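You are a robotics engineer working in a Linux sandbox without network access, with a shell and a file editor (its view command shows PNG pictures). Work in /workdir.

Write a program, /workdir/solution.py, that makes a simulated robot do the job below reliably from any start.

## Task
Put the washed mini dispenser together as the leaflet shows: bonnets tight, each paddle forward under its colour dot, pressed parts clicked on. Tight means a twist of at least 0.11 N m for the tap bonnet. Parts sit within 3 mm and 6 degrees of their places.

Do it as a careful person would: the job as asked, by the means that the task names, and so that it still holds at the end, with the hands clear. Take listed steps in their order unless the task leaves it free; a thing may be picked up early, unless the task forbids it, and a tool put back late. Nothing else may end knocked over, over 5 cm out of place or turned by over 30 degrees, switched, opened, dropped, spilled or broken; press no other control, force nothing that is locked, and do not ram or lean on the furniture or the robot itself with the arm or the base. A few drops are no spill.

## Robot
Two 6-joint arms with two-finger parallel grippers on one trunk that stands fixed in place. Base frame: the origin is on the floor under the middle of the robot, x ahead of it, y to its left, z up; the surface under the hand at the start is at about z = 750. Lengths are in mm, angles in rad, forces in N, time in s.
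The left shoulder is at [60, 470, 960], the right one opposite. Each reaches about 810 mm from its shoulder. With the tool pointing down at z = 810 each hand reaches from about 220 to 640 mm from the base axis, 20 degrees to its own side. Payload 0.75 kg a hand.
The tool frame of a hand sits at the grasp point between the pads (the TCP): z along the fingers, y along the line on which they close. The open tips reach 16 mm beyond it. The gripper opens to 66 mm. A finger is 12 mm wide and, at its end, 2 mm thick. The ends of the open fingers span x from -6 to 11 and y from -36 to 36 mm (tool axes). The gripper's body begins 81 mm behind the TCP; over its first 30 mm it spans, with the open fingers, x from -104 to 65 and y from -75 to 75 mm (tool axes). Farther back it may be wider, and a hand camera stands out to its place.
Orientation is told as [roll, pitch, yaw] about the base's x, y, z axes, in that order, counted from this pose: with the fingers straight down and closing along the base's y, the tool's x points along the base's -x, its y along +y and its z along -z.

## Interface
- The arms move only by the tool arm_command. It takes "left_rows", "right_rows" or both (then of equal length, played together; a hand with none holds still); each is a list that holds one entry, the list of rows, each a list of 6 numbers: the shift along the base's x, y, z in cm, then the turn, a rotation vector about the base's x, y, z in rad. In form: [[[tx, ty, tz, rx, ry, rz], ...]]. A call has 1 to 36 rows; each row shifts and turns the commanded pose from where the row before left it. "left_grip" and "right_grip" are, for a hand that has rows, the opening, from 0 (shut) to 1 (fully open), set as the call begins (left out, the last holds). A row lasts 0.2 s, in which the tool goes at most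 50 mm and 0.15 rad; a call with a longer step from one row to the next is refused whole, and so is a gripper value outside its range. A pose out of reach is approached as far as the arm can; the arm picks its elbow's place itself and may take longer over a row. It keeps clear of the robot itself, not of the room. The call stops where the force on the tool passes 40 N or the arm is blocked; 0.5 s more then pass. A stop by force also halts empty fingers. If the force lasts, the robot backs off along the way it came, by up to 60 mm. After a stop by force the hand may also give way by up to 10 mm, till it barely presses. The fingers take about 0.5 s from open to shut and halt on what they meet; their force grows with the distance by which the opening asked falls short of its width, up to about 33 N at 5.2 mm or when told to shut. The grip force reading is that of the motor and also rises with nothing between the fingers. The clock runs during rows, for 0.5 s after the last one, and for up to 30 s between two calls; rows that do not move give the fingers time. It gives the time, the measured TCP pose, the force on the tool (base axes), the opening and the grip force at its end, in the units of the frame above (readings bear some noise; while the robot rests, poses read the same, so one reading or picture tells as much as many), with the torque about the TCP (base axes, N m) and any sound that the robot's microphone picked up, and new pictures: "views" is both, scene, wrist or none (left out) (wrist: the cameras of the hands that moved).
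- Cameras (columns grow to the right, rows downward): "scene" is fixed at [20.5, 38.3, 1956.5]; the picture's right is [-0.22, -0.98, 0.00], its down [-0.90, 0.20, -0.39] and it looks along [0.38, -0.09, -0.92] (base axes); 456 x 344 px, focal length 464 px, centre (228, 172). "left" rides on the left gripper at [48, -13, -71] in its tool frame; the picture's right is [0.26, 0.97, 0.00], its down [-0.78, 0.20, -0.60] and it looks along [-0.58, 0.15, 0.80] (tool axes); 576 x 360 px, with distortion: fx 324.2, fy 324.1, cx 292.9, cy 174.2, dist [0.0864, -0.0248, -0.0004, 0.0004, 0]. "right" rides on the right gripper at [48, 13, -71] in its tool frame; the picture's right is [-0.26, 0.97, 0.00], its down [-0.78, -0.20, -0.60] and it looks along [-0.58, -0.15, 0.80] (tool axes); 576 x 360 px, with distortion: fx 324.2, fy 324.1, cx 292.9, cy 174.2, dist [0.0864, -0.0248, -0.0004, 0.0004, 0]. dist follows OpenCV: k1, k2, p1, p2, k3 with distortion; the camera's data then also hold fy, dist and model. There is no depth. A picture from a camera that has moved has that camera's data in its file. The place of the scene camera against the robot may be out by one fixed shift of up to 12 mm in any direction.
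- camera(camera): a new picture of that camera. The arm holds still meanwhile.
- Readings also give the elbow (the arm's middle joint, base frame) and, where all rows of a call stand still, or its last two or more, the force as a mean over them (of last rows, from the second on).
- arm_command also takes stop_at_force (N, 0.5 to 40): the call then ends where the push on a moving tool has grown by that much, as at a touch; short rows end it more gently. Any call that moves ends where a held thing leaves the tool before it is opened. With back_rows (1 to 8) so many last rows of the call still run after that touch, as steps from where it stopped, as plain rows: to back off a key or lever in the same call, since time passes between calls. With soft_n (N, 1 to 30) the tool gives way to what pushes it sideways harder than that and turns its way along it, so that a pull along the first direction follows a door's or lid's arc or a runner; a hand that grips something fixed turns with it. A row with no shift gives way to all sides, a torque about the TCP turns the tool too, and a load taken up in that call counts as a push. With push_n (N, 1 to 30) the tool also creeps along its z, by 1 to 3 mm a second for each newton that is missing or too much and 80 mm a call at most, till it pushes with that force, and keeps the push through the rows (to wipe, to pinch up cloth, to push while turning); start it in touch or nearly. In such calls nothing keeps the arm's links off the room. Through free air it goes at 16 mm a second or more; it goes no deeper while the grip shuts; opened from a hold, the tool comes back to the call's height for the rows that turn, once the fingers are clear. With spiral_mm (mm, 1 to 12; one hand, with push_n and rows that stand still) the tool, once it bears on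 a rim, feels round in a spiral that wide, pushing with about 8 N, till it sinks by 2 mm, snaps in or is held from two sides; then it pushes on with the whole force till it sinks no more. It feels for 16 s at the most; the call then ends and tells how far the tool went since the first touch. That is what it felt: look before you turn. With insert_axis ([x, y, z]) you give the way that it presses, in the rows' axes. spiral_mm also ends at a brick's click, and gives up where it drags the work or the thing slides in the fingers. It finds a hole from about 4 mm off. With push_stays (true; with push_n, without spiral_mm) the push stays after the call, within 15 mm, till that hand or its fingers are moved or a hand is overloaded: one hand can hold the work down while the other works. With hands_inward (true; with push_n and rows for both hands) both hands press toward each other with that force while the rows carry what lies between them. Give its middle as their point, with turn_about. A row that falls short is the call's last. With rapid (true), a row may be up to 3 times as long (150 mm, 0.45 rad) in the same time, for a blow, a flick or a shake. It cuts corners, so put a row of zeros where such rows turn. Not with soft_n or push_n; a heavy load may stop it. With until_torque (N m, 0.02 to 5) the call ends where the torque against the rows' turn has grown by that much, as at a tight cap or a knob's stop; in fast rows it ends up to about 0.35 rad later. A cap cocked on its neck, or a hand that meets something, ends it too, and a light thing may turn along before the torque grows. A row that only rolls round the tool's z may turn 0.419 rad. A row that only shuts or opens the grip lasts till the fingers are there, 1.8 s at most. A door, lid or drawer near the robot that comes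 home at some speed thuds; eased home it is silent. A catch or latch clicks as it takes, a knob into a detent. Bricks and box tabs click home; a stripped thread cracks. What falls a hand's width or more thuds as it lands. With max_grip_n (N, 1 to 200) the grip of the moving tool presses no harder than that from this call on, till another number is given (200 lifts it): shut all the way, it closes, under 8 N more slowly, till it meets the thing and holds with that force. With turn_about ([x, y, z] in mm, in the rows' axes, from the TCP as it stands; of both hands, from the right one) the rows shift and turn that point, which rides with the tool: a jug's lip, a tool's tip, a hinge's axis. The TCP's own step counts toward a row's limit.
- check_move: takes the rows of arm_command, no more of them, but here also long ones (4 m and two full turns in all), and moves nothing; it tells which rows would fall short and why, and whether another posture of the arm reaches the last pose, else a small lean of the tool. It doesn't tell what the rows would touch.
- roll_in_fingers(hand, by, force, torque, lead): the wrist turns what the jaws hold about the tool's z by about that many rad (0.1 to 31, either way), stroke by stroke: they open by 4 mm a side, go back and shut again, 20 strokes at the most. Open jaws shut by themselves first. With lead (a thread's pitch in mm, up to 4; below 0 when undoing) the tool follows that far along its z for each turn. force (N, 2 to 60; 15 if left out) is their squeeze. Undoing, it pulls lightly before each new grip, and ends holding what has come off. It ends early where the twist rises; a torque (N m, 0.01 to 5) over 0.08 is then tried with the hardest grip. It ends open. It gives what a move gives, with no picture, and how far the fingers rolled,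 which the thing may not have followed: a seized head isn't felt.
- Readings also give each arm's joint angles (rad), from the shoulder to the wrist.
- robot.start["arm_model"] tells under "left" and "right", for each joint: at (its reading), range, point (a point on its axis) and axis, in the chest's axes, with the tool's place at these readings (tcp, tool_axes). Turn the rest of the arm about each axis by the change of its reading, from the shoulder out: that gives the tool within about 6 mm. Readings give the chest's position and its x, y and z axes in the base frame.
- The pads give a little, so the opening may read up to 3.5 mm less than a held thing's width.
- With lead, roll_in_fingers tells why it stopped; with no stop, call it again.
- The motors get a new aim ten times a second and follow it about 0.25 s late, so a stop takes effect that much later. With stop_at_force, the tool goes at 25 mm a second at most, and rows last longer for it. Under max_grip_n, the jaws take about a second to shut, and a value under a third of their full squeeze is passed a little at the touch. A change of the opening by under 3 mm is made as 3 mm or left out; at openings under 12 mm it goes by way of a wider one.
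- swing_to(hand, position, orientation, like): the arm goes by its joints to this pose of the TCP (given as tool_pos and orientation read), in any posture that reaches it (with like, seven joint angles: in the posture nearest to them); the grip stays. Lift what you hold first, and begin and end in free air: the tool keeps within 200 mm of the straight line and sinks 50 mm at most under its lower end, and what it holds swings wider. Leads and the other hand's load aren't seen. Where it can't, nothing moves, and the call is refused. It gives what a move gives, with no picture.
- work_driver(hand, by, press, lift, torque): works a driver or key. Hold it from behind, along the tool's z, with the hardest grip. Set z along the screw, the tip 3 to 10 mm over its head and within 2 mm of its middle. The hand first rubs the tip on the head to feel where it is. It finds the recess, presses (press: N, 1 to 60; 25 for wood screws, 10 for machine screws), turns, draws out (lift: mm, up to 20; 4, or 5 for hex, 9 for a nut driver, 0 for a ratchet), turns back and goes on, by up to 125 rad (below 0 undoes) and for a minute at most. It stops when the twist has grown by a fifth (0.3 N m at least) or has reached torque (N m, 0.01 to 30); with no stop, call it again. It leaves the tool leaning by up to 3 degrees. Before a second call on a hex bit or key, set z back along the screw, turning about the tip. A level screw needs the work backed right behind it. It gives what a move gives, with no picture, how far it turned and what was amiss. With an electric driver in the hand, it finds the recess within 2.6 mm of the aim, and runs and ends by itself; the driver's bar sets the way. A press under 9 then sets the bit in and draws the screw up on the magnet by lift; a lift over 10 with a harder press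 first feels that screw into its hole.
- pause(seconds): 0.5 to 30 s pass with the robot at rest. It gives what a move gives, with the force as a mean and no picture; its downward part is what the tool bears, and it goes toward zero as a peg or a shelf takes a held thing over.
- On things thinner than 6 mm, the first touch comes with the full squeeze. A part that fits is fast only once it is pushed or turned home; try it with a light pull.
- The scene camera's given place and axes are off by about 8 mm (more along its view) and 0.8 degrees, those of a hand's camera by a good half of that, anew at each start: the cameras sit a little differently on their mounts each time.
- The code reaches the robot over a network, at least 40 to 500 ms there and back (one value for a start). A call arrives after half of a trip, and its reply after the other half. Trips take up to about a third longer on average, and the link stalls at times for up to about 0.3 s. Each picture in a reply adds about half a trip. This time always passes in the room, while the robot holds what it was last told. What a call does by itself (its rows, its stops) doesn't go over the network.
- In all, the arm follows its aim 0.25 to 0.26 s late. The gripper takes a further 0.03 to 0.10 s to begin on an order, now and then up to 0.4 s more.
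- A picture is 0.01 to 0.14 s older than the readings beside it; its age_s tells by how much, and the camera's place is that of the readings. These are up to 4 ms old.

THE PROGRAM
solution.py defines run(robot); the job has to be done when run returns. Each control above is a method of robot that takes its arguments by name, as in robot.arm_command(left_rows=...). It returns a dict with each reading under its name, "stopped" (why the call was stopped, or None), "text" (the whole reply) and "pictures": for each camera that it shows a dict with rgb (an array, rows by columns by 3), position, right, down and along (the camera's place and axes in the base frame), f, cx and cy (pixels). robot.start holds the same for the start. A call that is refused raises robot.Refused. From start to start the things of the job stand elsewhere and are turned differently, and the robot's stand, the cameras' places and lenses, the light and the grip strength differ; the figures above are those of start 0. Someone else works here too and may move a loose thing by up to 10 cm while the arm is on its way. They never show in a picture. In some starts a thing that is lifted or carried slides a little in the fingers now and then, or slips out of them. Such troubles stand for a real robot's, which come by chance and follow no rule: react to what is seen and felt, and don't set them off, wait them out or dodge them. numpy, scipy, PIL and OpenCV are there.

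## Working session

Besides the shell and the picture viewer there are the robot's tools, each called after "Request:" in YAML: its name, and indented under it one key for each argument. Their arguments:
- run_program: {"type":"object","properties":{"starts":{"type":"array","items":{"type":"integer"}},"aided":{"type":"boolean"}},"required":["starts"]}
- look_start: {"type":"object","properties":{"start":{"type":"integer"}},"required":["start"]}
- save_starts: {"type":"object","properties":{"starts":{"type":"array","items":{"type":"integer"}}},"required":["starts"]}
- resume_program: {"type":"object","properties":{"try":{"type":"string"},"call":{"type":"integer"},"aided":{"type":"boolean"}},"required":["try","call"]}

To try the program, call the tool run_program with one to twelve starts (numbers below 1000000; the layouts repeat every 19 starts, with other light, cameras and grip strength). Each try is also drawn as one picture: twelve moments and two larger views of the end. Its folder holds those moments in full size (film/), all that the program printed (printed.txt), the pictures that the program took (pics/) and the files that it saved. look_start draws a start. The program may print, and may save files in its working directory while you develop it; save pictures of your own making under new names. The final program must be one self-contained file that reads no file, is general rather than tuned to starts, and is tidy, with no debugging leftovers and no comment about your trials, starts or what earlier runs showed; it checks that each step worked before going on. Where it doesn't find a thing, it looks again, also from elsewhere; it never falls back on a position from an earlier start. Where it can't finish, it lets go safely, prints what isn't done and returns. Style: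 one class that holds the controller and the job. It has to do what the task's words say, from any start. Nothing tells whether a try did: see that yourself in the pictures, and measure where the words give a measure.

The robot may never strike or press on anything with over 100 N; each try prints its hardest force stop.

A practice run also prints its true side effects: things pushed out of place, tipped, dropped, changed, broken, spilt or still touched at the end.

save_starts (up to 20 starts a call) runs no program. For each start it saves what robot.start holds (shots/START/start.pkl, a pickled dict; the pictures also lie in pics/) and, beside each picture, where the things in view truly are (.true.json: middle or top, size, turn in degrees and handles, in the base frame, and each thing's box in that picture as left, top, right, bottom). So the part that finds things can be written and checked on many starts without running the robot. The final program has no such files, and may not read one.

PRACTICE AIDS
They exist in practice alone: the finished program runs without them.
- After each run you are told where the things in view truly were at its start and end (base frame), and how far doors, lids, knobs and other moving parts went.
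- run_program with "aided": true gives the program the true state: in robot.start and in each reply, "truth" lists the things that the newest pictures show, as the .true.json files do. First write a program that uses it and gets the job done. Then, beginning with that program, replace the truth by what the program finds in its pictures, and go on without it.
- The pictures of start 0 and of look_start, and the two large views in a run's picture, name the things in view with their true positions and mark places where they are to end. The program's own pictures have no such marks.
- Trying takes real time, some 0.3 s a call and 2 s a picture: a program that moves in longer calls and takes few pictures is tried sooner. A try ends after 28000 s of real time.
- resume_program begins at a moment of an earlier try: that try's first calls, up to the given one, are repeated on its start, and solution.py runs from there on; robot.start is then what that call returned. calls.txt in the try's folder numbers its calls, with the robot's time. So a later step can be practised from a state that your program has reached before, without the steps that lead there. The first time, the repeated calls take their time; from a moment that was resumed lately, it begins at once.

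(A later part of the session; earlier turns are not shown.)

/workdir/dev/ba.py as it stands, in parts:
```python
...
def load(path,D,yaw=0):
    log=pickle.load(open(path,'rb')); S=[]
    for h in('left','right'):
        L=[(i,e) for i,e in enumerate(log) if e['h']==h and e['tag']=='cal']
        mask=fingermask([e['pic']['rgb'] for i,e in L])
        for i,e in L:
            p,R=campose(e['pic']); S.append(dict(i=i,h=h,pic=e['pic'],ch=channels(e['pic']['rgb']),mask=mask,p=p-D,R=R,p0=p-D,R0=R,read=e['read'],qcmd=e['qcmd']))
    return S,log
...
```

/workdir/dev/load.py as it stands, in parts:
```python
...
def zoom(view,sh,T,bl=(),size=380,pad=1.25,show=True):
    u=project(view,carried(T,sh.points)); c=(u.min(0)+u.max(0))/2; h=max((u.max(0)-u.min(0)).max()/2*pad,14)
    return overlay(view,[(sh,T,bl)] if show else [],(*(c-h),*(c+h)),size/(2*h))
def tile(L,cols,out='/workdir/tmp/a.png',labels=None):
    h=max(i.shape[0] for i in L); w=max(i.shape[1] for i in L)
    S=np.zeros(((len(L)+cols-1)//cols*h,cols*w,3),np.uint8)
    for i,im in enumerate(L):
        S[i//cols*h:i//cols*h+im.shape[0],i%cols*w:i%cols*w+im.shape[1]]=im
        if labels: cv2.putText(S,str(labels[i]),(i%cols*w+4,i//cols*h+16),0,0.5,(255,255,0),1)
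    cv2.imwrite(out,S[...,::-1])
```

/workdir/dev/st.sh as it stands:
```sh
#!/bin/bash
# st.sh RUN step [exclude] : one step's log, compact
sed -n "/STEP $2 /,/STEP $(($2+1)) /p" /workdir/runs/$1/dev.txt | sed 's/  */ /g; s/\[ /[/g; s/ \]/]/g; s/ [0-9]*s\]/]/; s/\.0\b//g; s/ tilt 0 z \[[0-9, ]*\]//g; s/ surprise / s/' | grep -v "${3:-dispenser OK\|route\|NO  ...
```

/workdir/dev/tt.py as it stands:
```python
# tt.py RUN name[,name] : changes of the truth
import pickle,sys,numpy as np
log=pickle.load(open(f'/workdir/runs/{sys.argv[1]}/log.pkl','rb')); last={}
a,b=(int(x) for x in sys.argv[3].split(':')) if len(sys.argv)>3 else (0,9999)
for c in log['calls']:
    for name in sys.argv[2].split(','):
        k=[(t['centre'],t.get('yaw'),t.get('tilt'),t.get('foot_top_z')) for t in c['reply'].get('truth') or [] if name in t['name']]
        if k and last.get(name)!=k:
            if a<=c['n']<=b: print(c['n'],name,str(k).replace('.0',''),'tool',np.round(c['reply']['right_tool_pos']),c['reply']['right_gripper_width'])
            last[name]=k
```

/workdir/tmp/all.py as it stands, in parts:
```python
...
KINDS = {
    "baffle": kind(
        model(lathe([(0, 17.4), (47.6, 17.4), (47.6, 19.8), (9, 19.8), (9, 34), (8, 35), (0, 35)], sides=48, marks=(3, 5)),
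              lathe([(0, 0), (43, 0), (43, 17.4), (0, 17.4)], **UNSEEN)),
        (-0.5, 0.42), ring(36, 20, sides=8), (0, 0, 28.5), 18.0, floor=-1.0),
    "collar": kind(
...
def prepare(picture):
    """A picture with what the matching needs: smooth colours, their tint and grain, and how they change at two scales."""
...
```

```bash
cd /workdir && cat dev/s3.py; cat > dev/z2.py <<'E'
# z2.py name RUN:pic ... : zooms without and with the outline at the prior pose
exec(open('/workdir/dev/load.py').read())
name=sys.argv[1]; L=[]; L2=[]; lab=[]; logs={}
for a in sys.argv[2:]:
    run,ii=a.split(':')
    log=pickle.load(open(f'/workdir/runs/{run}/log.pkl','rb'))
    for i in map(int,ii.split(',')):
        p=log['pics'][i]; v=prepare(p['pic']); T=[T for n,ok,T in p['fits'] if n==name][0]
        L.append(zoom(v,KINDS[name].shape,T,size=300,pad=1.6,show=False)); L2.append(zoom(v,KINDS[name].shape,T,size=300,pad=1.6)); lab.append(f'{run[-3:]}:{i}')
tile(L+L2,len(L),labels=lab+lab)
E
python3 dev/z2.py spring 036_start141:107,108,109 034_start122:95 036_start137:84,85
```

```text
# s3.py RUN idx,idx,... [cols] [zoomname] : pictures with the fitted models drawn
exec(open('/workdir/dev/load.py').read())
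log=pickle.load(open(f'/workdir/runs/{sys.argv[1]}/log.pkl','rb')); P=log['pics']
idx=[int(a) for a in sys.argv[2].split(',')] if ':' not in sys.argv[2] else list(range(*[int(a) for a in sys.argv[2].split(':')]))
cols=int(sys.argv[3]) if len(sys.argv)>3 else 2
zn=sys.argv[4] if len(sys.argv)>4 else None
DM=dispenser_model(); L=[]; lab=[]
for i in idx:
    p=P[i]; v=prepare(p['pic'])
    items=[(KINDS[n].pinched if T[2,3]<135 and n=='plunger' else KINDS[n].shape if n in KINDS else DM,T,()) for n,ok,T in p['fits'] if n!='fingers']
    if zn:
        for n,ok,T in p['fits']:
            if n==zn: L+=[zoom(v,KINDS[n].shape,T,size=300,pad=1.5,show=False),zoom(v,KINDS[n].shape,T,size=300,pad=1.5)]; lab+=[f"{i} n{p['n']}",ok]; break
    else: L.append(overlay(v,items,scale=1 if len(idx)>2 else 1.5)); lab.append(f"{i} n{p['n']}")
tile(L,cols,labels=lab)
```

View /workdir/tmp/a.png

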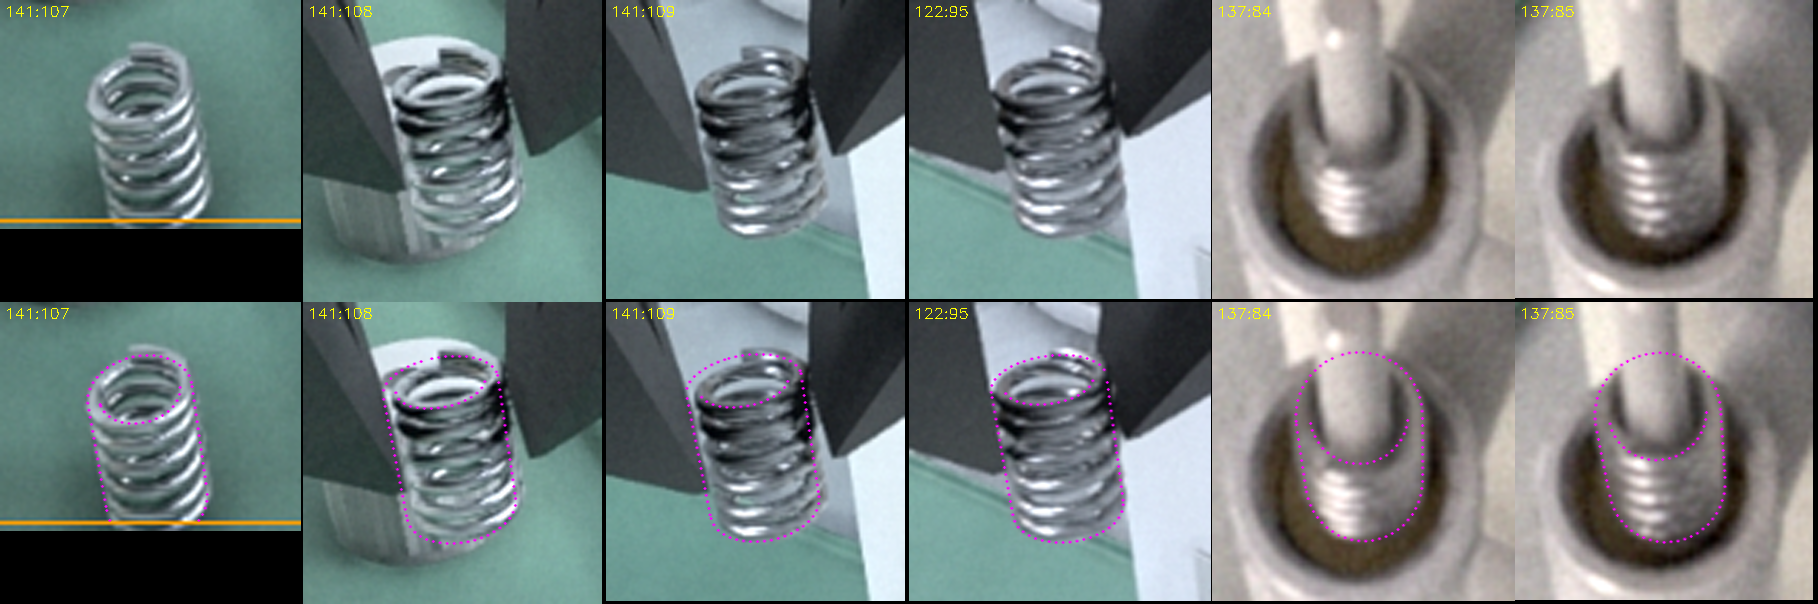

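```bash
cd /workdir && for r in $(ls runs | grep '^03[46]_'); do echo -n "${r: -3}: "; dev/st.sh $r 5 'dispenser\|route\|NO None\|spot \|plan\|merit' 150 | grep 'grille \(OK\|NO\)\|take \|set F\|misfit grille\|settled' | sed -E 's/.*pic ([0-9]+) [a-z]+ grille (OK|NO) share ([0-9.]+).*/\1:\3/; s/.*take.*/TAKE/; s/.*set F.*/set/; s/.*misfit grille.*/MISFIT/; s/.*settled.*/IN/' | awk -F: '{ if ($1==p && NF==2) {if ($2>m) m=$2} else { if (p!="") printf "%s ", (m==""?p:m); p=$1; m=$2} } END {print (m==""?p:m)}'; done
```

```text
108: 0.82 0.88 set set 0.85 0.87 0.92 0.85 0.87 IN 0.90 MISFIT 0.75
110: 0.93 0.95 set set 0.92 0.87 0.93 0.88 0.91 IN
111: 
112: 0.74 0.94 set set 0.78 0.86 0.82 0.87 0.89 IN 0.87 MISFIT 0.66
114: 0.85 0.91 set set 0.89 0.95 0.95 0.91 0.91 IN 0.94 MISFIT 0.81
115: 0.86 0.91 set set 0.89 0.90 0.94 0.91 0.94 IN 0.96 MISFIT 0.88
116: 0.76 0.91 set set 0.81 0.77 0.84 0.87 0.86 IN 0.86 MISFIT 0.68 0.76 0.81
117: 0.80 0.93 set set 0.92 0.95 0.93 0.89 0.90 IN 0.94 MISFIT 0.79
119: 0.82 0.92 set set 0.84 0.91 0.90 0.90 0.84 IN 0.85 MISFIT 0.78
120: 0.86 0.88 set set 0.84 0.84 0.91 0.92 0.92 IN 0.90 MISFIT 0.73
122: 0.87 0.90 set set 0.84 0.85 0.90 0.89 0.89 IN 0.85 MISFIT 0.87 0.91 0.93 0.89 IN 0.91 MISFIT 0.72
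126: 0.93 0.93 0.93 0.92 IN 0.94 MISFIT 0.80
133: TAKE 0.82 0.93 set set 0.86 TAKE 0.92 0.96 0.88 0.87 IN 0.90 MISFIT
136: TAKE 0.79 0.91 set set 0.83 TAKE 0.91 0.90 0.90 0.92 IN 0.94 MISFIT
137: TAKE 0.78 0.92 set set 0.76 TAKE 0.81 0.89 0.91 0.88 IN 0.86 MISFIT
140: TAKE 0.88 0.95 set set 0.93 TAKE 0.92 0.96 0.93 0.91 IN 0.93 MISFIT
141: TAKE 0.90 0.94 set set 0.87 TAKE 0.78 0.89 0.94 0.93 IN 0.95 MISFIT
142: TAKE 0.74 0.83 set set 0.83 TAKE 0.87 0.84 0.88 0.83 IN 0.87 MISFIT TAKE 0.85 0.83 set set 0.88 TAKE 0.85 0.82 0.82 0.82 IN 0.82 MISFIT 0.74 0.79 0.78 0.77 0.77 0.76 0.76 0.78 0.78
143: TAKE 0.87 0.92 set set 0.94 TAKE 0.92 0.94
144: TAKE 0.81 0.95 set set 0.83 TAKE 0.82 0.90 set set 0.88 TAKE 0.94 0.92 0.93 0.90 IN 0.92 MISFIT
147: TAKE 0.80 0.78 set set 0.78 TAKE 0.85 0.82 0.75 0.79 IN 0.89 MISFIT
148: TAKE 0.78 0.90 set set 0.85 TAKE 0.86 0.93 0.45 set set 0.56 0.58 0.60 TAKE 0.48
149: 
151: TAKE 0.83 0.93 set set 0.81 TAKE 0.85 0.86 0.88 0.87 IN 0.90 MISFIT
```

```bash
cd /workdir && dev/st.sh 036_start148 5 'dispenser OK\|route\|NO None\|spot \|plan \|merit' 170 | tail -50; python3 dev/tt.py 036_start148 grille | tail -8
```

```text
[238] set F [0. -14. 31.7] w 7 q3 2.12 lag [16. 55. 3. -11. -12. 12.] part [8.17 3.55 11.77 1.84 0.03 -1.09] Tz 0.33 <[273, -158, 772] yaw 35 tilt 46 z [750, 795]> 
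[242] pic 62 right grille NO share 0.24 n 390 s1.9 step [0.56 -1.65 -1.1 -0.22 -1. 1.26]
[242] pic 62 right grille NO share 0.29 n 369 s2 step [0.12 -3.04 -2. 0.1 -1.54 0.97]
[242] pic 62 right grille NO share 0.56 n 255 s3 step [-6.46 -11.72 -5.81 -1.32 2.91 -1.96]
[244] pic 63 right grille NO share 0.25 n 491 s1.1 step [-0.81 -1. -0.83 -0.4 -0.3 -0.2]
[244] pic 63 right grille NO share 0.26 n 493 s1.3 step [-1.56 -1.56 -1.22 -0.32 -0.82 0.27]
[244] pic 63 right grille NO share 0.58 n 489 s4 step [-17.08 -10.51 -4.24 1.11 3.69 -0.27]
[246] pic 64 right grille NO share 0.30 n 459 s3.2 step [0.91 -2.93 -1.19 0.91 -0.74 2.07]
[246] pic 64 right grille NO share 0.43 n 467 s4.2 step [-1.49 -6.75 -2.58 -1.31 3.04 -1.09]
[246] pic 64 right grille OK share 0.60 n 472 s2.7 step [-4.82 -9.79 -7.2 -2.31 3.8 -1.3]
[248] pic 65 right pan OK share 0.89 n 305 s2.9 step [-1.44 -0.89 -0.83 0.07 -0.09 -0.04]
[248] pic 65 right pan OK share 0.89 n 305 s2.9 step [-1.45 -0.88 -0.84 0.06 -0.09 -0.04]
[248] pic 65 right pan OK share 0.89 n 305 s2.9 step [-1.44 -0.88 -0.85 0.06 -0.09 -0.05]
[250] relay right -inf -3.106812888891045 [-205. 10. 0.] -55
[250] take right grille -3.3 lean 0 here -2.3 there -1 q [1.04 0.45 2.01 -0.05 0.65 -1.1]
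[252] pic 67 right grille NO share 0.47 n 426 s2.2 step [-0.52 -1.27 -2.29 0.48 0. 0.15]
[252] pic 67 right grille NO share 0.48 n 427 s1.3 step [-0.23 -2.28 -1.49 0.09 -0.64 1.26]
[252] pic 67 right grille NO share 0.39 n 418 s1.3 step [-1.96 -4.67 -4.67 0.15 -1.68 2.67]
[264] pic 73 right plunger OK share 0.96 n 53 s0.5 step [0.24 0.29 -0. 0.01 0.04 0.01]
[264] pic 73 right spring OK share 0.88 n 24 s0.3 step [0.05 0.06 -0.01 0.02 0.01 -0.01]
[264] pic 73 right spring OK share 0.94 n 31 s0.5 step [-0.14 -0.02 0.02 0.01 -0.14 -0.14]
[264] pic 73 right bonnet OK share 0.94 n 86 s0.3 step [-0.03 0.04 -0.03 0. -0. -0.01]
[264] pic 73 right bonnet OK share 0.92 n 100 s0.4 step [-0.03 -0.01 0.08 -0.04 0.04 0.01]
[264] pic 73 right red paddle OK share 0.93 n 111 s0.6 step [0.02 0.02 -0.21 0.18 -0.14 0.01]
[264] pic 73 right blue paddle OK share 0.89 n 104 s0.5 step [0.02 0.05 0.02 -0.07 0.18 0.08]
[266] pic 74 right spring OK share 0.90 n 41 s1 step [-0.25 0.24 0.65 -0.09 -0.13 -0.03]
[266] pic 74 right bonnet OK share 0.95 n 81 s0.9 step [-0.2 0.12 -0.11 0.01 -0.01 -0.03]
[266] pic 74 right red paddle OK share 0.90 n 99 s1.5 step [-0.21 0.14 -0.33 -0.01 0.19 0.05]
[266] pic 74 right blue paddle OK share 0.89 n 99 s0.6 step [0.05 0. -0.25 0.06 -0.06 -0.02]
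[268] pic 75 right plunger OK share 0.96 n 48 s0.6 step [0.08 -0.44 0.17 0.05 0.01 -0.01]
[268] pic 75 right plunger OK share 0.96 n 51 s0.5 step [-0. -0.12 -0.07 -0.02 -0.04 -0.02]
[268] pic 75 right spring OK share 0.73 n 22 s0.3 step [-0.02 -0.07 0.05 0. 0.02 0.03]
[268] pic 75 right spring OK share 0.74 n 27 s0.2 step [-0. -0.04 0.04 0.06 0. 0.]
[268] pic 75 right bonnet OK share 1.00 n 76 s0.4 step [-0.01 -0.07 -0.12 0.02 0.01 0.02]
[268] pic 75 right bonnet OK share 1.00 n 87 s0.7 step [0.01 -0.09 -0.04 0.01 -0. 0.01]
[268] pic 75 right blue paddle OK share 0.90 n 103 s1 step [0.04 -0.18 0.12 0.1 -0.06 0.03]
[270] pic 76 right plunger OK share 0.96 n 50 s1.2 step [-0.19 0.67 0.11 -0.02 -0.01 0.]
[270] pic 76 right plunger OK share 0.98 n 54 s0.7 step [0.12 0.05 0.8 0.18 -0.09 -0.06]
[270] pic 76 right spring OK share 0.75 n 24 s0.4 step [0.06 0.03 0.07 0.07 -0.03 -0.05]
[270] pic 76 right spring OK share 0.91 n 32 s0.4 step [0.06 -0.02 0.08 -0.01 0.1 0.09]
[270] pic 76 right bonnet OK share 0.96 n 74 s0.5 step [-0. 0.05 0.16 -0.03 0. -0.01]
[270] pic 76 right bonnet OK share 0.96 n 91 s0.3 step [0.03 -0.01 0.06 -0.02 0.01 0.02]
[270] pic 76 right red paddle OK share 0.79 n 98 s1.2 step [-0.02 0.03 0.23 0. -0.04 0.]
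[272] pic 77 right spring OK share 0.84 n 25 s1.9 step [1.05 0.52 -0.78 0.05 0.12 0.09]
[274] pic 78 right spring OK share 0.91 n 32 s1.9 step [-0.44 -0.97 -0.42 0.05 -0.02 -0.]
[276] pic 79 right spring OK share 0.70 n 27 s0.8 step [-0.24 -0.44 0.07 0.06 -0.05 -0.02]
[276] pic 79 right bonnet OK share 0.93 n 95 s2.3 step [0.34 0.31 0.92 -0.02 0. 0.04]
[280] pic 81 right plunger OK share 0.99 n 76 s0.4 step [-0.11 0.15 -0.28 -0.07 -0.01 -0.01]
[309] FAILED 5
[310] LEFT ['grille', 'plunger', 'plunger', 'spring', 'spring', 'bonnet', 'bonnet', 'red paddle', 'blue paddle']
235 grille [([269, -154, 878], 38, 58, [846, 910])] tool [ 266. -160.  904.] 7.0
236 grille [([268, -157, 775], 35, 65, [750, 800])] tool [ 266. -157.  801.] 6.7
237 grille [([271, -157, 774], 35, 57, [750, 798])] tool [ 268. -157.  789.] 7.0
238 grille [([273, -158, 772], 35, 46, [750, 795])] tool [ 269. -157.  782.] 7.0
239 grille [([273, -156, 772], 35, 45, [750, 795])] tool [ 269. -155.  782.] 7.0
240 grille [([270, -163, 761], 35, 3, [750, 772])] tool [ 269. -156.  782.] 20.7
302 grille [([270, -163, 761], 35, 3, [750, 772]), ([782, 252, 778], -92, 0, [776, 779])] tool [ 308. -461. 1089.] 65.9
304 grille [([270, -163, 761], 35, 3, [750, 772])] tool [ 308. -460. 1089.] 65.9
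```

```bash
cd /workdir && python3 dev/s3.py 036_start148 63,64,68,69,70,71 3
```

```text
(no output)
```

View /workdir/tmp/a.png

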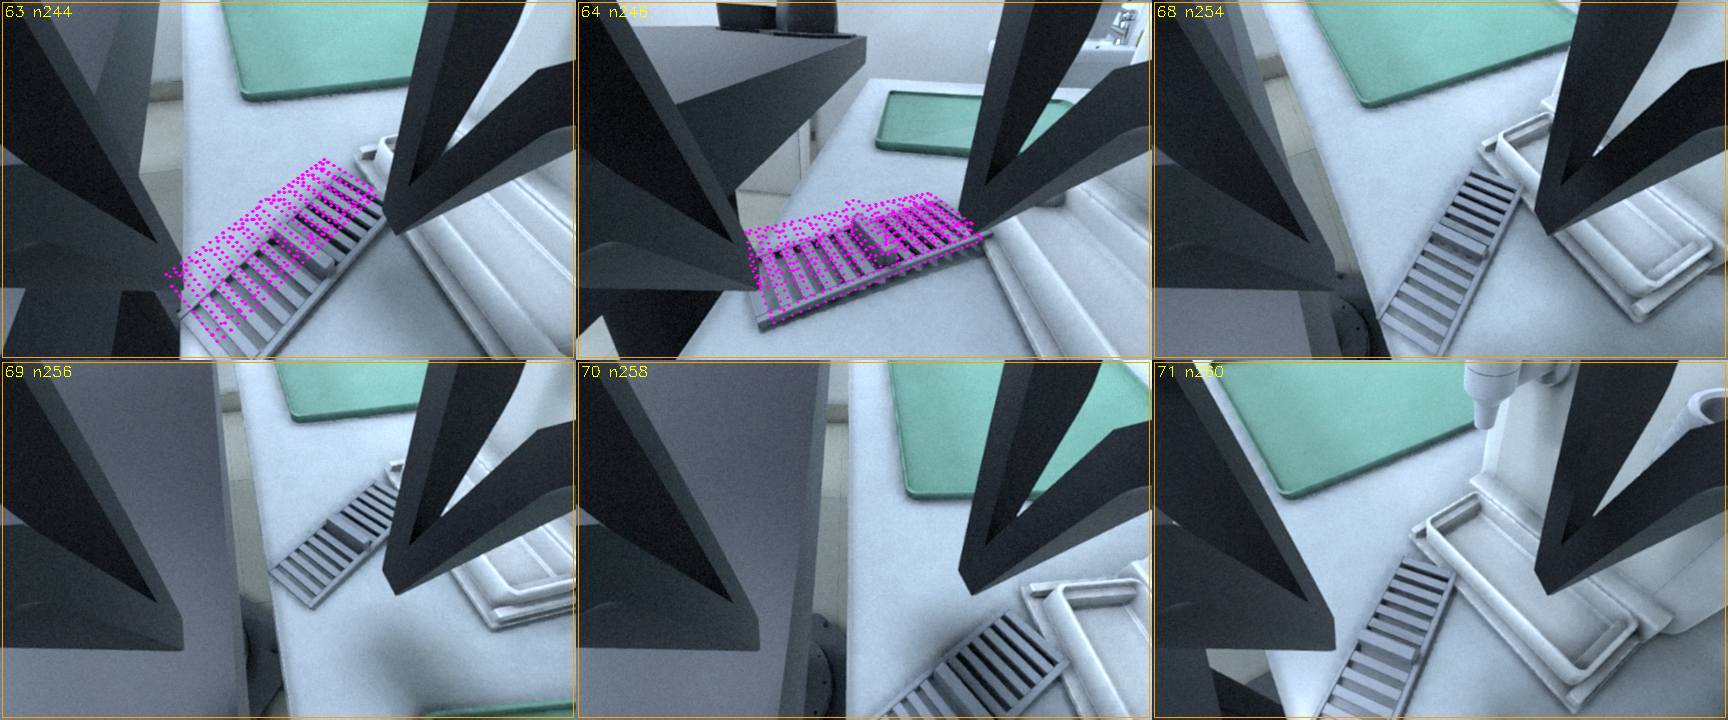

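```bash
cd /workdir && grep -h 'push in 6' runs/03[46]_*/dev.txt | sed 's/  */ /g; s/\[ /[/g' | cut -c1-190 | sed 's/F \[.*//' | awk '{$1="";$2="";print}' | cut -c1-170; grep -h 'misfit pan' runs/03[46]_*/dev.txt | sed 's/  */ /g; s/\[ /[/g' | cut -c1-90 | awk '{$1="";$2="";$3="";$4="";print}' | sed 's/<.*//' | paste - - | head -40
```

```text
  push in 6 [-1.27 1.44 -0.38 0.13 0.47 0.09] <[421.0, -150.0, 770.0] yaw -93.0 tilt 0 z [758.0, 782.0]> <[510.0, -156.0, 870.0] yaw -93.0 tilt 0 z [750.0, 989.0]>
  push in 6 [-1.67 0.77 -0.85 0.03 0.51 0.07] <[421.0, -151.0, 770.0] yaw -93.0 tilt 0 z [758.0, 782.0]> <[510.0, -156.0, 870.0] yaw -93.0 tilt 0 z [750.0, 989.0]>
  push in 6 [-1.57 0.07 -1.28 -0.06 0.46 -0.01] <[421.0, -151.0, 770.0] yaw -93.0 tilt 0 z [758.0, 782.0]> <[510.0, -156.0, 870.0] yaw -93.0 tilt 0 z [750.0, 989.0]>
  push in 6 [-1.03 -0.99 -0.36 0.01 0.49 -0.13] <[375.0, -169.0, 770.0] yaw -85.0 tilt 0 z [758.0, 782.0]> <[463.0, -161.0, 870.0] yaw -85.0 tilt 0 z [750.0, 989.0]>
  push in 6 [-0.61 -0.88 0.36 -0.26 0.41 -0.28] <[375.0, -169.0, 770.0] yaw -85.0 tilt 0 z [758.0, 782.0]> <[463.0, -161.0, 870.0] yaw -85.0 tilt 0 z [750.0, 989.0]>
  push in 6 [-1. 0.82 -0.47 -0. 0.33 -0.18] <[377.0, 0.0, 770.0] yaw -89.0 tilt 0 z [758.0, 782.0]> <[466.0, 0.0, 870.0] yaw -89.0 tilt 0 z [750.0, 989.0]>
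  push in 6 [-0.1 -0.26 -0.11 -0.06 0.09 -0.14] <[411.0, -89.0, 770.0] yaw -90.0 tilt 0 z [758.0, 782.0]> <[500.0, -90.0, 870.0] yaw -90.0 tilt 0 z [750.0, 989.0]>
  push in 6 [-1.4 -0.18 -1.2 0.16 0.1 -0.45] <[475.0, -158.0, 770.0] yaw -86.0 tilt 0 z [758.0, 782.0]> <[564.0, -151.0, 870.0] yaw -86.0 tilt 0 z [750.0, 989.0]>
  push in 6 [-1.51 0. -0.56 0.15 0.41 -0.4 ] <[382.0, 7.0, 770.0] yaw -92.0 tilt 0 z [758.0, 782.0]> <[471.0, 5.0, 870.0] yaw -92.0 tilt 0 z [750.0, 989.0]>
  push in 6 [-2.25 0.61 -1.13 0.24 0.39 -0.13] <[382.0, 6.0, 770.0] yaw -92.0 tilt 0 z [758.0, 782.0]> <[471.0, 5.0, 870.0] yaw -92.0 tilt 0 z [750.0, 989.0]>
  push in 6 [-1.62 0.37 -1.22 0.08 0.37 -0.1 ] <[378.0, 3.0, 770.0] yaw -94.0 tilt 0 z [758.0, 782.0]> <[466.0, -3.0, 870.0] yaw -94.0 tilt 0 z [750.0, 989.0]>
  push in 6 [-1.69 0.9 -0.4 0.06 0.2 0.14] <[380.0, -165.0, 770.0] yaw -84.0 tilt 0 z [758.0, 782.0]> <[468.0, -156.0, 870.0] yaw -84.0 tilt 0 z [750.0, 989.0]>
  push in 6 [0.01 0.68 0.57 0.29 0.2 -0.06] <[489.0, -43.0, 770.0] yaw -95.0 tilt 0 z [758.0, 782.0]> <[578.0, -51.0, 870.0] yaw -95.0 tilt 0 z [750.0, 989.0]>
  push in 6 [-1.66 0.19 -0.1 -0. 0.29 -0.25] <[429.0, 6.0, 770.0] yaw -93.0 tilt 0 z [758.0, 782.0]> <[518.0, 2.0, 870.0] yaw -93.0 tilt 0 z [750.0, 989.0]>
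  push in 6 [-3.28 1.69 -1.09 0.12 0.58 0. ] <[445.0, -16.0, 770.0] yaw -89.0 tilt 0 z [758.0, 782.0]> <[534.0, -16.0, 870.0] yaw -89.0 tilt 0 z [750.0, 989.0]>
  push in 6 [-2.83 1.44 -0.86 0.16 0.41 0.02] <[445.0, -16.0, 770.0] yaw -89.0 tilt 0 z [758.0, 782.0]> <[534.0, -16.0, 870.0] yaw -89.0 tilt 0 z [750.0, 989.0]>
  push in 6 [-2.87 1.14 -2.32 0.16 0.36 0.03] <[445.0, -16.0, 770.0] yaw -89.0 tilt 0 z [758.0, 782.0]> <[534.0, -16.0, 870.0] yaw -89.0 tilt 0 z [750.0, 989.0]>
  push in 6 [-0.38 0.15 -0.27 0.12 0.28 -0.34] <[412.0, -90.0, 770.0] yaw -90.0 tilt 0 z [758.0, 782.0]> <[501.0, -90.0, 870.0] yaw -90.0 tilt 0 z [750.0, 989.0]>
  push in 6 [-1.9 1.21 0.41 0.06 0.08 -0.08] <[378.0, 3.0, 770.0] yaw -94.0 tilt 0 z [758.0, 782.0]> <[466.0, -3.0, 870.0] yaw -94.0 tilt 0 z [750.0, 989.0]>
  push in 6 [-1.18 0.13 -1.11 0.09 0.29 -0.3 ] <[465.0, -145.0, 770.0] yaw -89.0 tilt 0 z [758.0, 782.0]> <[554.0, -144.0, 870.0] yaw -89.0 tilt 0 z [750.0, 989.0]>
  push in 6 [-1.46 -1.01 -2.21 -0.03 0.29 -0.37] <[370.0, -56.0, 770.0] yaw -87.0 tilt 0 z [758.0, 782.0]> <[459.0, -53.0, 870.0] yaw -87.0 tilt 0 z [750.0, 989.0]>
  push in 6 [-1.52 -1.82 -2.07 -0.17 0.44 -0.13] <[430.0, 21.0, 770.0] yaw -97.0 tilt 0 z [758.0, 782.0]> <[518.0, 9.0, 870.0] yaw -97.0 tilt 0 z [750.0, 989.0]>
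  push in 6 [-3.57 2.26 -0.37 0.22 0.44 0.22] <[375.0, -95.0, 770.0] yaw -91.0 tilt 0 z [758.0, 782.0]> <[464.0, -97.0, 870.0] yaw -91.0 tilt 0 z [750.0, 989.0]>
  push in 6 [-3.15 1.45 -0.88 0.16 0.45 0.18] <[375.0, -95.0, 770.0] yaw -91.0 tilt 0 z [758.0, 782.0]> <[464.0, -97.0, 870.0] yaw -91.0 tilt 0 z [750.0, 989.0]>
  push in 6 [-4.3 2.55 -0.72 0.18 0.31 0.32] <[375.0, -97.0, 770.0] yaw -91.0 tilt 0 z [758.0, 782.0]> <[464.0, -97.0, 870.0] yaw -91.0 tilt 0 z [750.0, 989.0]>
  push in 6 [-4.16 2.73 -0.86 0.3 0.32 0.28] <[375.0, -97.0, 770.0] yaw -91.0 tilt 0 z [758.0, 782.0]> <[464.0, -97.0, 870.0] yaw -91.0 tilt 0 z [750.0, 989.0]>
  push in 6 [-3.58 0.6 -1.22 0.07 0.36 0.05] <[375.0, -97.0, 770.0] yaw -91.0 tilt 0 z [758.0, 782.0]> <[464.0, -97.0, 870.0] yaw -91.0 tilt 0 z [750.0, 989.0]>
  push in 6 [-3.22 0.77 -0.83 -0. 0.36 0.01] <[375.0, -97.0, 770.0] yaw -91.0 tilt 0 z [758.0, 782.0]> <[464.0, -97.0, 870.0] yaw -91.0 tilt 0 z [750.0, 989.0]>
  push in 6 [-3.18 0.94 -1.28 0.44 0.33 -0.3 ] <[375.0, -97.0, 770.0] yaw -91.0 tilt 0 z [758.0, 782.0]> <[464.0, -97.0, 870.0] yaw -91.0 tilt 0 z [750.0, 989.0]>
  push in 6 [-2.86 0.75 -0.83 -0.08 0.36 0.07] <[375.0, -97.0, 770.0] yaw -91.0 tilt 0 z [758.0, 782.0]> <[464.0, -97.0, 870.0] yaw -91.0 tilt 0 z [750.0, 989.0]>
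  push in 6 [-3.29 1.89 0.13 -0.1 0.34 -0.01] <[375.0, -97.0, 770.0] yaw -91.0 tilt 0 z [758.0, 782.0]> <[464.0, -97.0, 870.0] yaw -91.0 tilt 0 z [750.0, 989.0]>
  push in 6 [-3.4 1.38 -1.37 0.19 0.23 0.29] <[375.0, -97.0, 770.0] yaw -91.0 tilt 0 z [758.0, 782.0]> <[464.0, -97.0, 870.0] yaw -91.0 tilt 0 z [750.0, 989.0]>
  push in 6 [-2.64 1.62 -0.81 -0.08 0.4 0.44] <[375.0, -97.0, 770.0] yaw -91.0 tilt 0 z [758.0, 782.0]> <[464.0, -97.0, 870.0] yaw -91.0 tilt 0 z [750.0, 989.0]>
  push in 6 [-2.66 0.64 -1.94 0.05 0.32 0.21] <[375.0, -97.0, 770.0] yaw -91.0 tilt 0 z [758.0, 782.0]> <[464.0, -97.0, 870.0] yaw -91.0 tilt 0 z [750.0, 989.0]>
  push in 6 [-2.48 2.63 -0.16 0.14 0.19 0.29] <[375.0, -97.0, 770.0] yaw -91.0 tilt 0 z [758.0, 782.0]> <[464.0, -97.0, 870.0] yaw -91.0 tilt 0 z [750.0, 989.0]>
  push in 6 [-2.24 2.22 -0.06 0.12 0.14 0.12] <[375.0, -97.0, 770.0] yaw -91.0 tilt 0 z [758.0, 782.0]> <[464.0, -97.0, 870.0] yaw -91.0 tilt 0 z [750.0, 989.0]>
  push in 6 [-1.92 -0.31 -1.37 0.12 0.45 -0.27] <[369.0, -3.0, 770.0] yaw -87.0 tilt 0 z [758.0, 782.0]> <[458.0, 2.0, 870.0] yaw -87.0 tilt 0 z [750.0, 989.0]>
  push in 6 [-2.13 1.6 0.29 0.01 0.27 -0.07] <[362.0, -90.0, 770.0] yaw -90.0 tilt 0 z [758.0, 782.0]> <[451.0, -90.0, 870.0] yaw -90.0 tilt 0 z [750.0, 989.0]>
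  push in 6 [-2.01 -0.29 -2.72 -0.21 0.22 0.34] <[362.0, -90.0, 770.0] yaw -90.0 tilt 0 z [758.0, 782.0]> <[451.0, -90.0, 870.0] yaw -90.0 tilt 0 z [750.0, 989.0]>
  push in 6 [-1.7 0.98 -0.94 0.25 0.3 -0.56] <[462.0, -89.0, 770.0] yaw -90.0 tilt 0 z [758.0, 782.0]> <[551.0, -90.0, 870.0] yaw -90.0 tilt 0 z [750.0, 989.0]>
  push in 6 [-0.88 -1.44 -0.87 -0.16 0.16 -0.54] <[375.0, -169.0, 770.0] yaw -85.0 tilt 0 z [758.0, 782.0]> <[463.0, -161.0, 870.0] yaw -85.0 tilt 0 z [750.0, 989.0]>
  push in 6 [-2.61 -0.82 -2.74 -0.4 0.15 0.15] <[412.0, -40.0, 770.0] yaw -90.0 tilt 0 z [758.0, 782.0]> <[501.0, -40.0, 870.0] yaw -90.0 tilt 0 z [750.0, 989.0]>
  push in 6 [-2.26 1.2 -1.36 -0.01 0.21 0.07] <[412.0, -40.0, 770.0] yaw -90.0 tilt 0 z [758.0, 782.0]> <[501.0, -40.0, 870.0] yaw -90.0 tilt 0 z [750.0, 989.0]>
    [-24.4 1.97 3.74 0.3 -3. 0.56] False 	    [-0.43 0.86 2.12 -5.43 -1.33 3.11] False 
    [-0.44 -3.9 2.77 -0.75 -0.08 -0.03] False 	    [-0.1 -1.59 1.32 -0.77 1.4 -0.41] False 
    [-0.07 -0.57 -0.23 -0.3 0.44 -0.16] False 	    [-1.3 0.49 -0.68 -0.46 0.14 -0.35] True 
    [-26.82 -0.95 -0.57 0.42 0.15 -0.26] False 	    [-2.44 0.97 1.45 -1.94 0.52 -0.33] False 
    [-1.13 1.03 0.43 -0.85 0.05 0.11] False 	    [-1.6 -0.87 1.24 -1.43 0.5 0.01] True 
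    [-26.81 0.82 0.03 0.24 0.01 -0.01] False 	    [0.36 0.48 -0.41 -1.52 -0.16 0.87] False 
    [0.1 0.3 -0.32 -1.21 0.13 -0.02] False 	    [-0.24 0.33 -0.1 -1.6 0.28 -0.14] True 
    [-26.26 -0.86 -0.38 0.12 0.14 0.07] False 	    [-1.18 1.86 0.49 -0.54 -0.21 0.14] False 
    [-0.98 0.7 -0.09 -0.33 -0.02 0.11] False 	    [-1.16 -0.23 -0.19 -0.4 0.04 0.17] True 
    [-24.83 -0.44 0.02 0.29 -0.34 -0.06] False 	    [-0.65 0.2 -0.23 -0.01 -0.34 0.74] False 
    [-1.62 0.16 -0.41 0.12 -0.24 0.29] False 	    [-1.44 -0.62 -0.57 0.05 -0.19 0.27] True 
    [-25.59 4.08 4.38 0.45 -3.44 -0.06] False 	    [-1.58 -0.14 0.5 -1.17 0.16 0.36] False 
    [-4.17 -3.77 3.82 -2.77 1.34 -1.04] False 	    [-0.12 -0.89 -2.26 -0.17 -0.47 -0.15] False 
    [0.88 0.54 -3.4 -0.55 0.8 -0.74] True 	    [-25.74 -0.96 0.01 0.35 -0.14 0.04] False 
    [-1.7 0.28 0.31 0.4 0.17 -0. ] False 	    [-1.45 0.12 0.07 0.28 0.08 0.04] False 
    [-1.14 0.02 -0.06 0.07 0.12 -0.05] True 	    [-27.54 -0.31 -0.38 0.2 0.04 0.28] False 
    [-0.38 1.39 -0.27 -1.23 -0.27 0.81] False 	    [-0.19 1.14 -0.3 -0.92 -0.09 0.22] False 
    [-0.26 1.1 -0.3 -0.91 -0.07 0.21] True 	    [-26.9 -0.24 -0.39 0.3 -0.13 -0.29] False 
    [-0.2 1.56 -0.47 -0.36 0. 0.02] False 	    [-0.51 0.73 -0.75 -0.55 -0.17 -0.29] False 
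    [-0.66 0.28 -0.8 -0.56 -0.06 -0.19] True 	    [-25.27 -0.13 0.39 0.11 -0.33 0.1 ] False 
    [-1.82 1.39 0. -0.91 -0.17 0.29] False 	    [-0.46 -0.57 -0.05 -1.02 0.09 -0.17] False 
    [-0.67 -0.35 -0.04 -1.05 0.15 -0.21] True 	    [-26.18 -0.43 0.04 0.21 -0.31 0.21] False 
    [-2.96 0.13 0.26 -0.6 0.14 -0.06] False 	    [-1.11 1.25 3.25 -6.32 0.15 -0.35] False 
    [-0.09 1.53 -0.52 -0.49 -0.23 -0.13] False 	    [-1.61 1.1 -0.39 -0.13 -0.42 0.18] False 
    [-1.67 0.06 -0.48 -0.13 -0.28 0.25] True 	    [-26.78 -1.81 -0.62 0.27 0.18 0.11] False 
    [-0.28 -1.25 -0.04 -0.8 0.55 -0.28] False 	    [-0.55 -0.56 -0.52 -0.34 0.22 -0.1 ] True 
    [-0.7 -0.75 -0.34 -0.32 0.26 -0.18] True 	    [-25.26 2.9 5.01 0.4 -3.54 0.12] False 
    [-0.88 0.69 -0.27 -0.28 0.1 0.34] False 	    [-1.69 1.16 -0.38 0.13 0.23 -0.16] True 
    [-1.77 0.75 -0.69 0.08 0.25 -0.23] True 	    [-26.02 0.38 -0.31 0.44 -0.11 0.4 ] False 
    [-0.77 0.06 0.03 -1.1 0.59 -0.53] False 	    [-0.81 0.34 -0.11 -0.99 0.59 -0.54] True 
    [-23.78 2.58 4.18 0.11 -3.51 0.85] False 	    [-0.79 0.97 -0.22 -0.07 0.19 -0.03] False 
    [-1.34 0.79 -0.4 0.16 0. 0.01] True 	    [-0.64 0.12 -0.32 -0.03 0.24 -0.26] True 
    [-26.08 0.99 -0.26 0.35 -0.2 0.35] False 	    [1.37 0.77 -0.72 -0.69 -0.05 0.23] False 
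    [-0.27 0.89 -0.67 -0.47 -0.03 0.08] True 	    [-0.33 0.72 -0.72 -0.56 0.02 0.09] True 
    [-27.41 0.7 0.71 0.35 -0.26 0.59] False 	    [-3.76 2.39 -0.13 -0.15 -0.17 -0.35] False 
    [-1.16 -1.39 0.58 -1.28 0.73 -0.4 ] False 	    [-4.61 -1.12 0.29 -2.07 0.45 -0.37] True 
    [-4.52 -0.36 -0.26 -0.36 -0.09 -0.42] True 	    [-4.91 -0.45 -0.21 -0.36 0.09 -0.63] True 
    [-4.14 0.35 -0.15 -0.24 -0.06 -0.45] True 	    [-3.97 0.17 -0.15 -0.29 -0.06 -0.66] True 
    [-3.8 0.21 -0.13 -0.24 -0.02 -0.52] True 	    [-0.96 0.83 3.71 -5.7 -0.33 0.37] True 
    [-4. 0.46 -0.13 -0.29 -0.08 -0.37] True 	    [-3.59 -0.5 -0.39 -0.34 -0.01 -0.49] True 
```

```bash
cd /workdir && cat dev/tw.py; python3 dev/tw.py 036 | cut -c1-220; dev/st.sh 036_start140 10 | grep 'stroke\|bonnet \[' | cut -c1-150 | tail -16;  dev/st.sh 036_start147 11 | grep 'stroke\|bonnet \[' | cut -c1-150 | tail -16
```

```text
import sys,re,glob,numpy as np
for f in sorted(sum((glob.glob(f'/workdir/runs/{a}*/dev.txt') for a in sys.argv[1:]),[])):
    S=[]
    for l in open(f):
        m=re.search(r'stroke (\d+) (\S+) .*?twist (\S+) off \[(.*?)\] <\[(.*?)\] yaw (\S+).*?<\[(.*?)\] yaw (\S+)',l)
        if m:
            if m[1]=='0': S.append([])
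            S[-1].append((float(m[2]),float(m[3]),np.array(m[4].split(),float),float(m[6]),np.array(m[7].split(','),float)))
    for s in S:
        t=np.array([x[1] for x in s if x[0]>0.7]); y=np.array([x[3] for x in s]); d=(-np.diff(y)+30)%360-30
        print(f.split('/')[3][-7:],len(s),'free %.2f %.2f %.2f'%(t.min(),np.median(t),t.max()) if len(t) else '','total',d.sum(),'end',' '.join(f'{x[0]:.1f}:{x[1]:.2f}/{np.hypot(*x[2][:2]):.0f}/{x[2][2]:.0f}/{e:.0f}°' for x,e in zip(s[1:],d) if x[0]<=0.7),'drag',(s[-1][4]-s[0][4])[:2])
tart133 14 free -0.16 -0.05 0.05 total 992.0 end 0.6:-0.00/1/19/89° 0.1:0.37/1/17/20° -0.0:0.39/1/17/0° drag [0. 0.]
tart133 17 free 0.01 0.07 0.09 total 1018.0 end 0.7:0.06/2/16/78° 0.2:0.04/2/22/33° 0.0:0.25/2/21/22° -0.1:0.19/3/15/8° -0.2:0.43/7/15/0° drag [ 0. -1.]
tart136 15 free 0.01 0.05 0.09 total 999.0 end 0.7:0.07/1/17/82° 0.2:0.21/3/20/31° 0.0:0.37/3/17/10° drag [ 0. -1.]
tart136 16 free 0.03 0.04 0.07 total 1001.0 end 0.7:0.02/1/16/80° 0.2:0.14/2/22/31° 0.0:0.31/2/20/17° -0.1:0.33/1/18/0° drag [-1. -1.]
tart140 15 free -0.05 0.02 0.14 total 1008.0 end 0.6:0.03/4/17/90° 0.1:0.13/2/16/24° -0.0:0.55/3/17/1° -0.1:0.46/4/15/0° drag [0. 1.]
tart140 25 free 0.00 0.03 0.07 total 1001.0 end 0.7:0.07/1/16/81° 0.2:0.20/1/20/31° 0.0:0.05/0/17/9° -0.1:0.15/1/18/0° -0.2:0.05/0/17/0° -0.4:0.12/1/18/0° -0.5:0.10/1/17/0° -0.6:0.15/0/17/0° -0.8:0.11/1/16/0° -0.9:0.02/1
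tart141 12 free -0.14 -0.05 -0.00 total 974.0 end 0.2:0.21/2/17/30° 0.0:0.16/0/14/0° drag [-1.  0.]
tart141 17 free -0.02 0.05 0.11 total 1022.0 end 0.4:0.07/2/25/64° 0.0:0.20/1/21/23° -0.1:0.39/1/20/3° drag [-1. -1.]
tart144 17 free -0.01 0.04 0.08 total 1026.0 end 0.7:0.02/3/17/79° 0.2:0.03/2/17/33° 0.0:0.16/2/19/22° -0.1:0.46/3/18/11° -0.2:0.43/2/16/2° drag [-4.  3.]
tart144 18 free 0.04 0.06 0.10 total 1051.0 end 0.7:0.07/0/18/80° 0.2:0.03/3/20/32° 0.0:0.04/2/19/23° -0.1:0.19/3/20/25° -0.2:0.26/1/18/12° -0.4:0.31/1/18/0° drag [ 0. -2.]
tart147 27 free -0.07 0.01 0.10 total 1023.0 end 0.4:0.13/1/20/63° 0.0:0.08/0/20/16° -0.1:0.08/1/16/0° -0.2:0.06/1/19/0° -0.4:0.06/0/17/0° -0.5:0.11/1/18/0° -0.6:0.08/1/14/0° -0.8:0.12/1/19/0° -0.9:0.09/1/19/0° -1.0:0.08
tart147 18 free 0.01 0.03 0.07 total 1015.0 end 0.7:0.02/0/20/79° 0.2:0.07/2/23/33° 0.0:0.10/2/21/22° -0.1:0.12/2/21/2° -0.2:0.26/3/17/0° -0.4:0.32/2/16/0° drag [-1. -2.]
tart151 16 free -0.13 0.01 0.08 total 1007.0 end 0.4:0.25/1/17/63° 0.0:0.34/1/13/0° drag [-2. -1.]
tart151 15 free 0.01 0.05 0.08 total 1000.0 end 0.7:0.03/1/19/79° 0.2:0.20/1/25/32° 0.0:0.43/3/21/12° drag [-1. -1.]
[408] stroke 4 4 twist 0.14 off [0.91 -0.38 22.36] <[367, -9, 927] yaw 86> <[459, -53, 870] yaw -87> F [-6.9 -16.6 4.4] w 31.5 q3 0.89 lag [5. 29. 0. 
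[410] stroke 5 3.6 twist 0.05 off [2.3 -0.93 20.37] <[367, -9, 926] yaw -4> <[459, -53, 870] yaw -87> F [-8.5 -18.9 2.4] w 31.5 q3 0.89 lag [7. 24. 4.
[412] stroke 6 3.1 twist 0.04 off [1.9 -1.22 19.39] <[367, -9, 926] yaw -93> <[459, -53, 870] yaw -87> F [-7.3 -18.5 1.7] w 31.5 q3 0.88 lag [8. 20. 1
[414] stroke 7 2.6 twist 0.00 off [2.51 -0.98 19.5] <[367, -9, 925] yaw 177> <[459, -53, 870] yaw -87> F [-7.4 -19.2 1.9] w 31.5 q3 0.87 lag [8. 15. 2
[416] bonnet [-0.82 -1.18 3.1 0.09 -0.02 0.]
[419] stroke 8 2.1 twist 0.04 off [1.07 -1.42 15.63] <[367, -9, 925] yaw 87> <[459, -53, 870] yaw -87> F [-7.8 -20.3 -0.9] w 31.2 q3 0.89 lag [7. 22. 
[421] stroke 9 1.6 twist 0.00 off [2.23 -1.29 18.69] <[367, -9, 924] yaw -4> <[459, -53, 870] yaw -87> F [-6.9 -17.6 0.2] w 31.5 q3 0.88 lag [8. 24. 6
[423] stroke 10 1.1 twist 0.00 off [3.04 -1.58 18.26] <[367, -9, 924] yaw -93> <[459, -52, 870] yaw -87> F [-8. -19.9 1.6] w 31.5 q3 0.87 lag [8. 15. 
[425] stroke 11 0.6 twist 0.03 off [3.83 -1.58 17.37] <[367, -8, 923] yaw 177> <[459, -52, 870] yaw -87> F [-8.8 -22. 1.7] w 31.5 q3 0.86 lag [10. 12.
[427] bonnet [-0.13 -0.21 0.64 -0.06 -0.12 0.]
[430] stroke 12 0.1 twist 0.13 off [0.84 1.36 15.62] <[367, -8, 923] yaw 153> <[459, -52, 870] yaw -87> F [-6.2 -12.5 1.8] w 31.5 q3 1.32 lag [3. 17. 
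[432] stroke 13 -0 twist 0.55 off [2.1 1.83 17.13] <[367, -8, 923] yaw 152> <[459, -52, 870] yaw -87> F [-2.4 -7.5 0.7] w 31.5 q3 1.32 lag [5. 19. 10.
[434] bonnet [-0.69 -1.07 0.67 0.15 0.23 0.]
[436] stroke 14 -0.1 twist 0.46 off [2.65 2.39 15.34] <[367, -8, 923] yaw 152> <[459, -52, 870] yaw -87> F [3. 1.8 6.2] w 31.2 q3 1.32 lag [3. 14. 13.
[438] bonnet [-0.14 -0.21 0.44 0.01 -0.03 0.]
[440] misfit bonnet [-0.14 -0.21 0.44 0.01 -0.03 0.] True <[367, -9, 923] yaw 152> <[459, -52, 870] yaw -87>
[515] bonnet [0.09 0.01 2.54 0.07 -0.01 0.]
[517] stroke 8 2.4 twist 0.02 off [-0.45 0.6 19.33] <[459, -139, 925] yaw -75> <[549, -91, 870] yaw -90> F [15.2 13.6 -0.8] w 31.9 q3 1.05 lag [1. -18
[519] stroke 9 2 twist 0.01 off [-0.56 0.51 21.35] <[459, -139, 925] yaw -154> <[549, -91, 870] yaw -90> F [0.8 2.5 -6.5] w 32.2 q3 1.05 lag [0. -13. 
[521] stroke 10 1.6 twist 0.04 off [-0.31 -0.08 21.] <[459, -139, 924] yaw 126> <[549, -91, 870] yaw -90> F [10.8 9.9 -0.1] w 31.4 q3 1.05 lag [2. -15
[523] stroke 11 1.1 twist 0.05 off [-0.41 -0.16 18.93] <[459, -139, 924] yaw 46> <[549, -91, 870] yaw -90> F [12.3 9.8 1.] w 32.2 q3 1.05 lag [2. -19.
[525] bonnet [0.06 -0.02 0.83 0.09 0.11 -0.]
[528] stroke 12 0.7 twist 0.02 off [0. 0.03 19.84] <[459, -139, 923] yaw -33> <[549, -91, 870] yaw -90> F [14.8 13.3 -0.1] w 31.9 q3 1.07 lag [-1. -8.
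[530] stroke 13 0.2 twist 0.07 off [-1.65 -0.17 23.39] <[459, -140, 923] yaw -66> <[549, -91, 870] yaw -90> F [-3.5 -1.1 2.3] w 31.4 q3 1.05 lag [-0. 
[532] stroke 14 0 twist 0.10 off [-1.54 -1.13 21.32] <[459, -140, 923] yaw -88> <[549, -91, 870] yaw -90> F [2.9 3.4 7.3] w 31.4 q3 1.05 lag [0. 17. -
[534] stroke 15 -0.1 twist 0.12 off [-1.87 -1.39 21.32] <[459, -140, 923] yaw -90> <[549, -91, 870] yaw -89> F [-2.8 -1.5 3.8] w 31.4 q3 1.05 lag [0. 
[536] bonnet [0.01 -0.04 0.13 -0.03 -0.06 -0.]
[539] stroke 16 -0.2 twist 0.26 off [-2.6 -0.36 16.95] <[459, -141, 923] yaw -90> <[549, -92, 870] yaw -89> F [-1.3 -0.5 0.2] w 31.4 q3 1.05 lag [-1. 
[541] bonnet [0.04 -0.05 0.05 0.04 -0.07 0.]
[544] stroke 17 -0.4 twist 0.32 off [-1.47 -0.67 15.51] <[459, -141, 923] yaw -90> <[549, -92, 870] yaw -89> F [-3.6 -1.1 -3.5] w 31.1 q3 1.05 lag [-0
[546] bonnet [-0.05 -0.08 0.11 -0.08 -0.02 0.]
[548] misfit bonnet [-0.05 -0.08 0.11 -0.08 -0.02 0.] True <[459, -141, 923] yaw -90> <[549, -92, 870] yaw -89>
```

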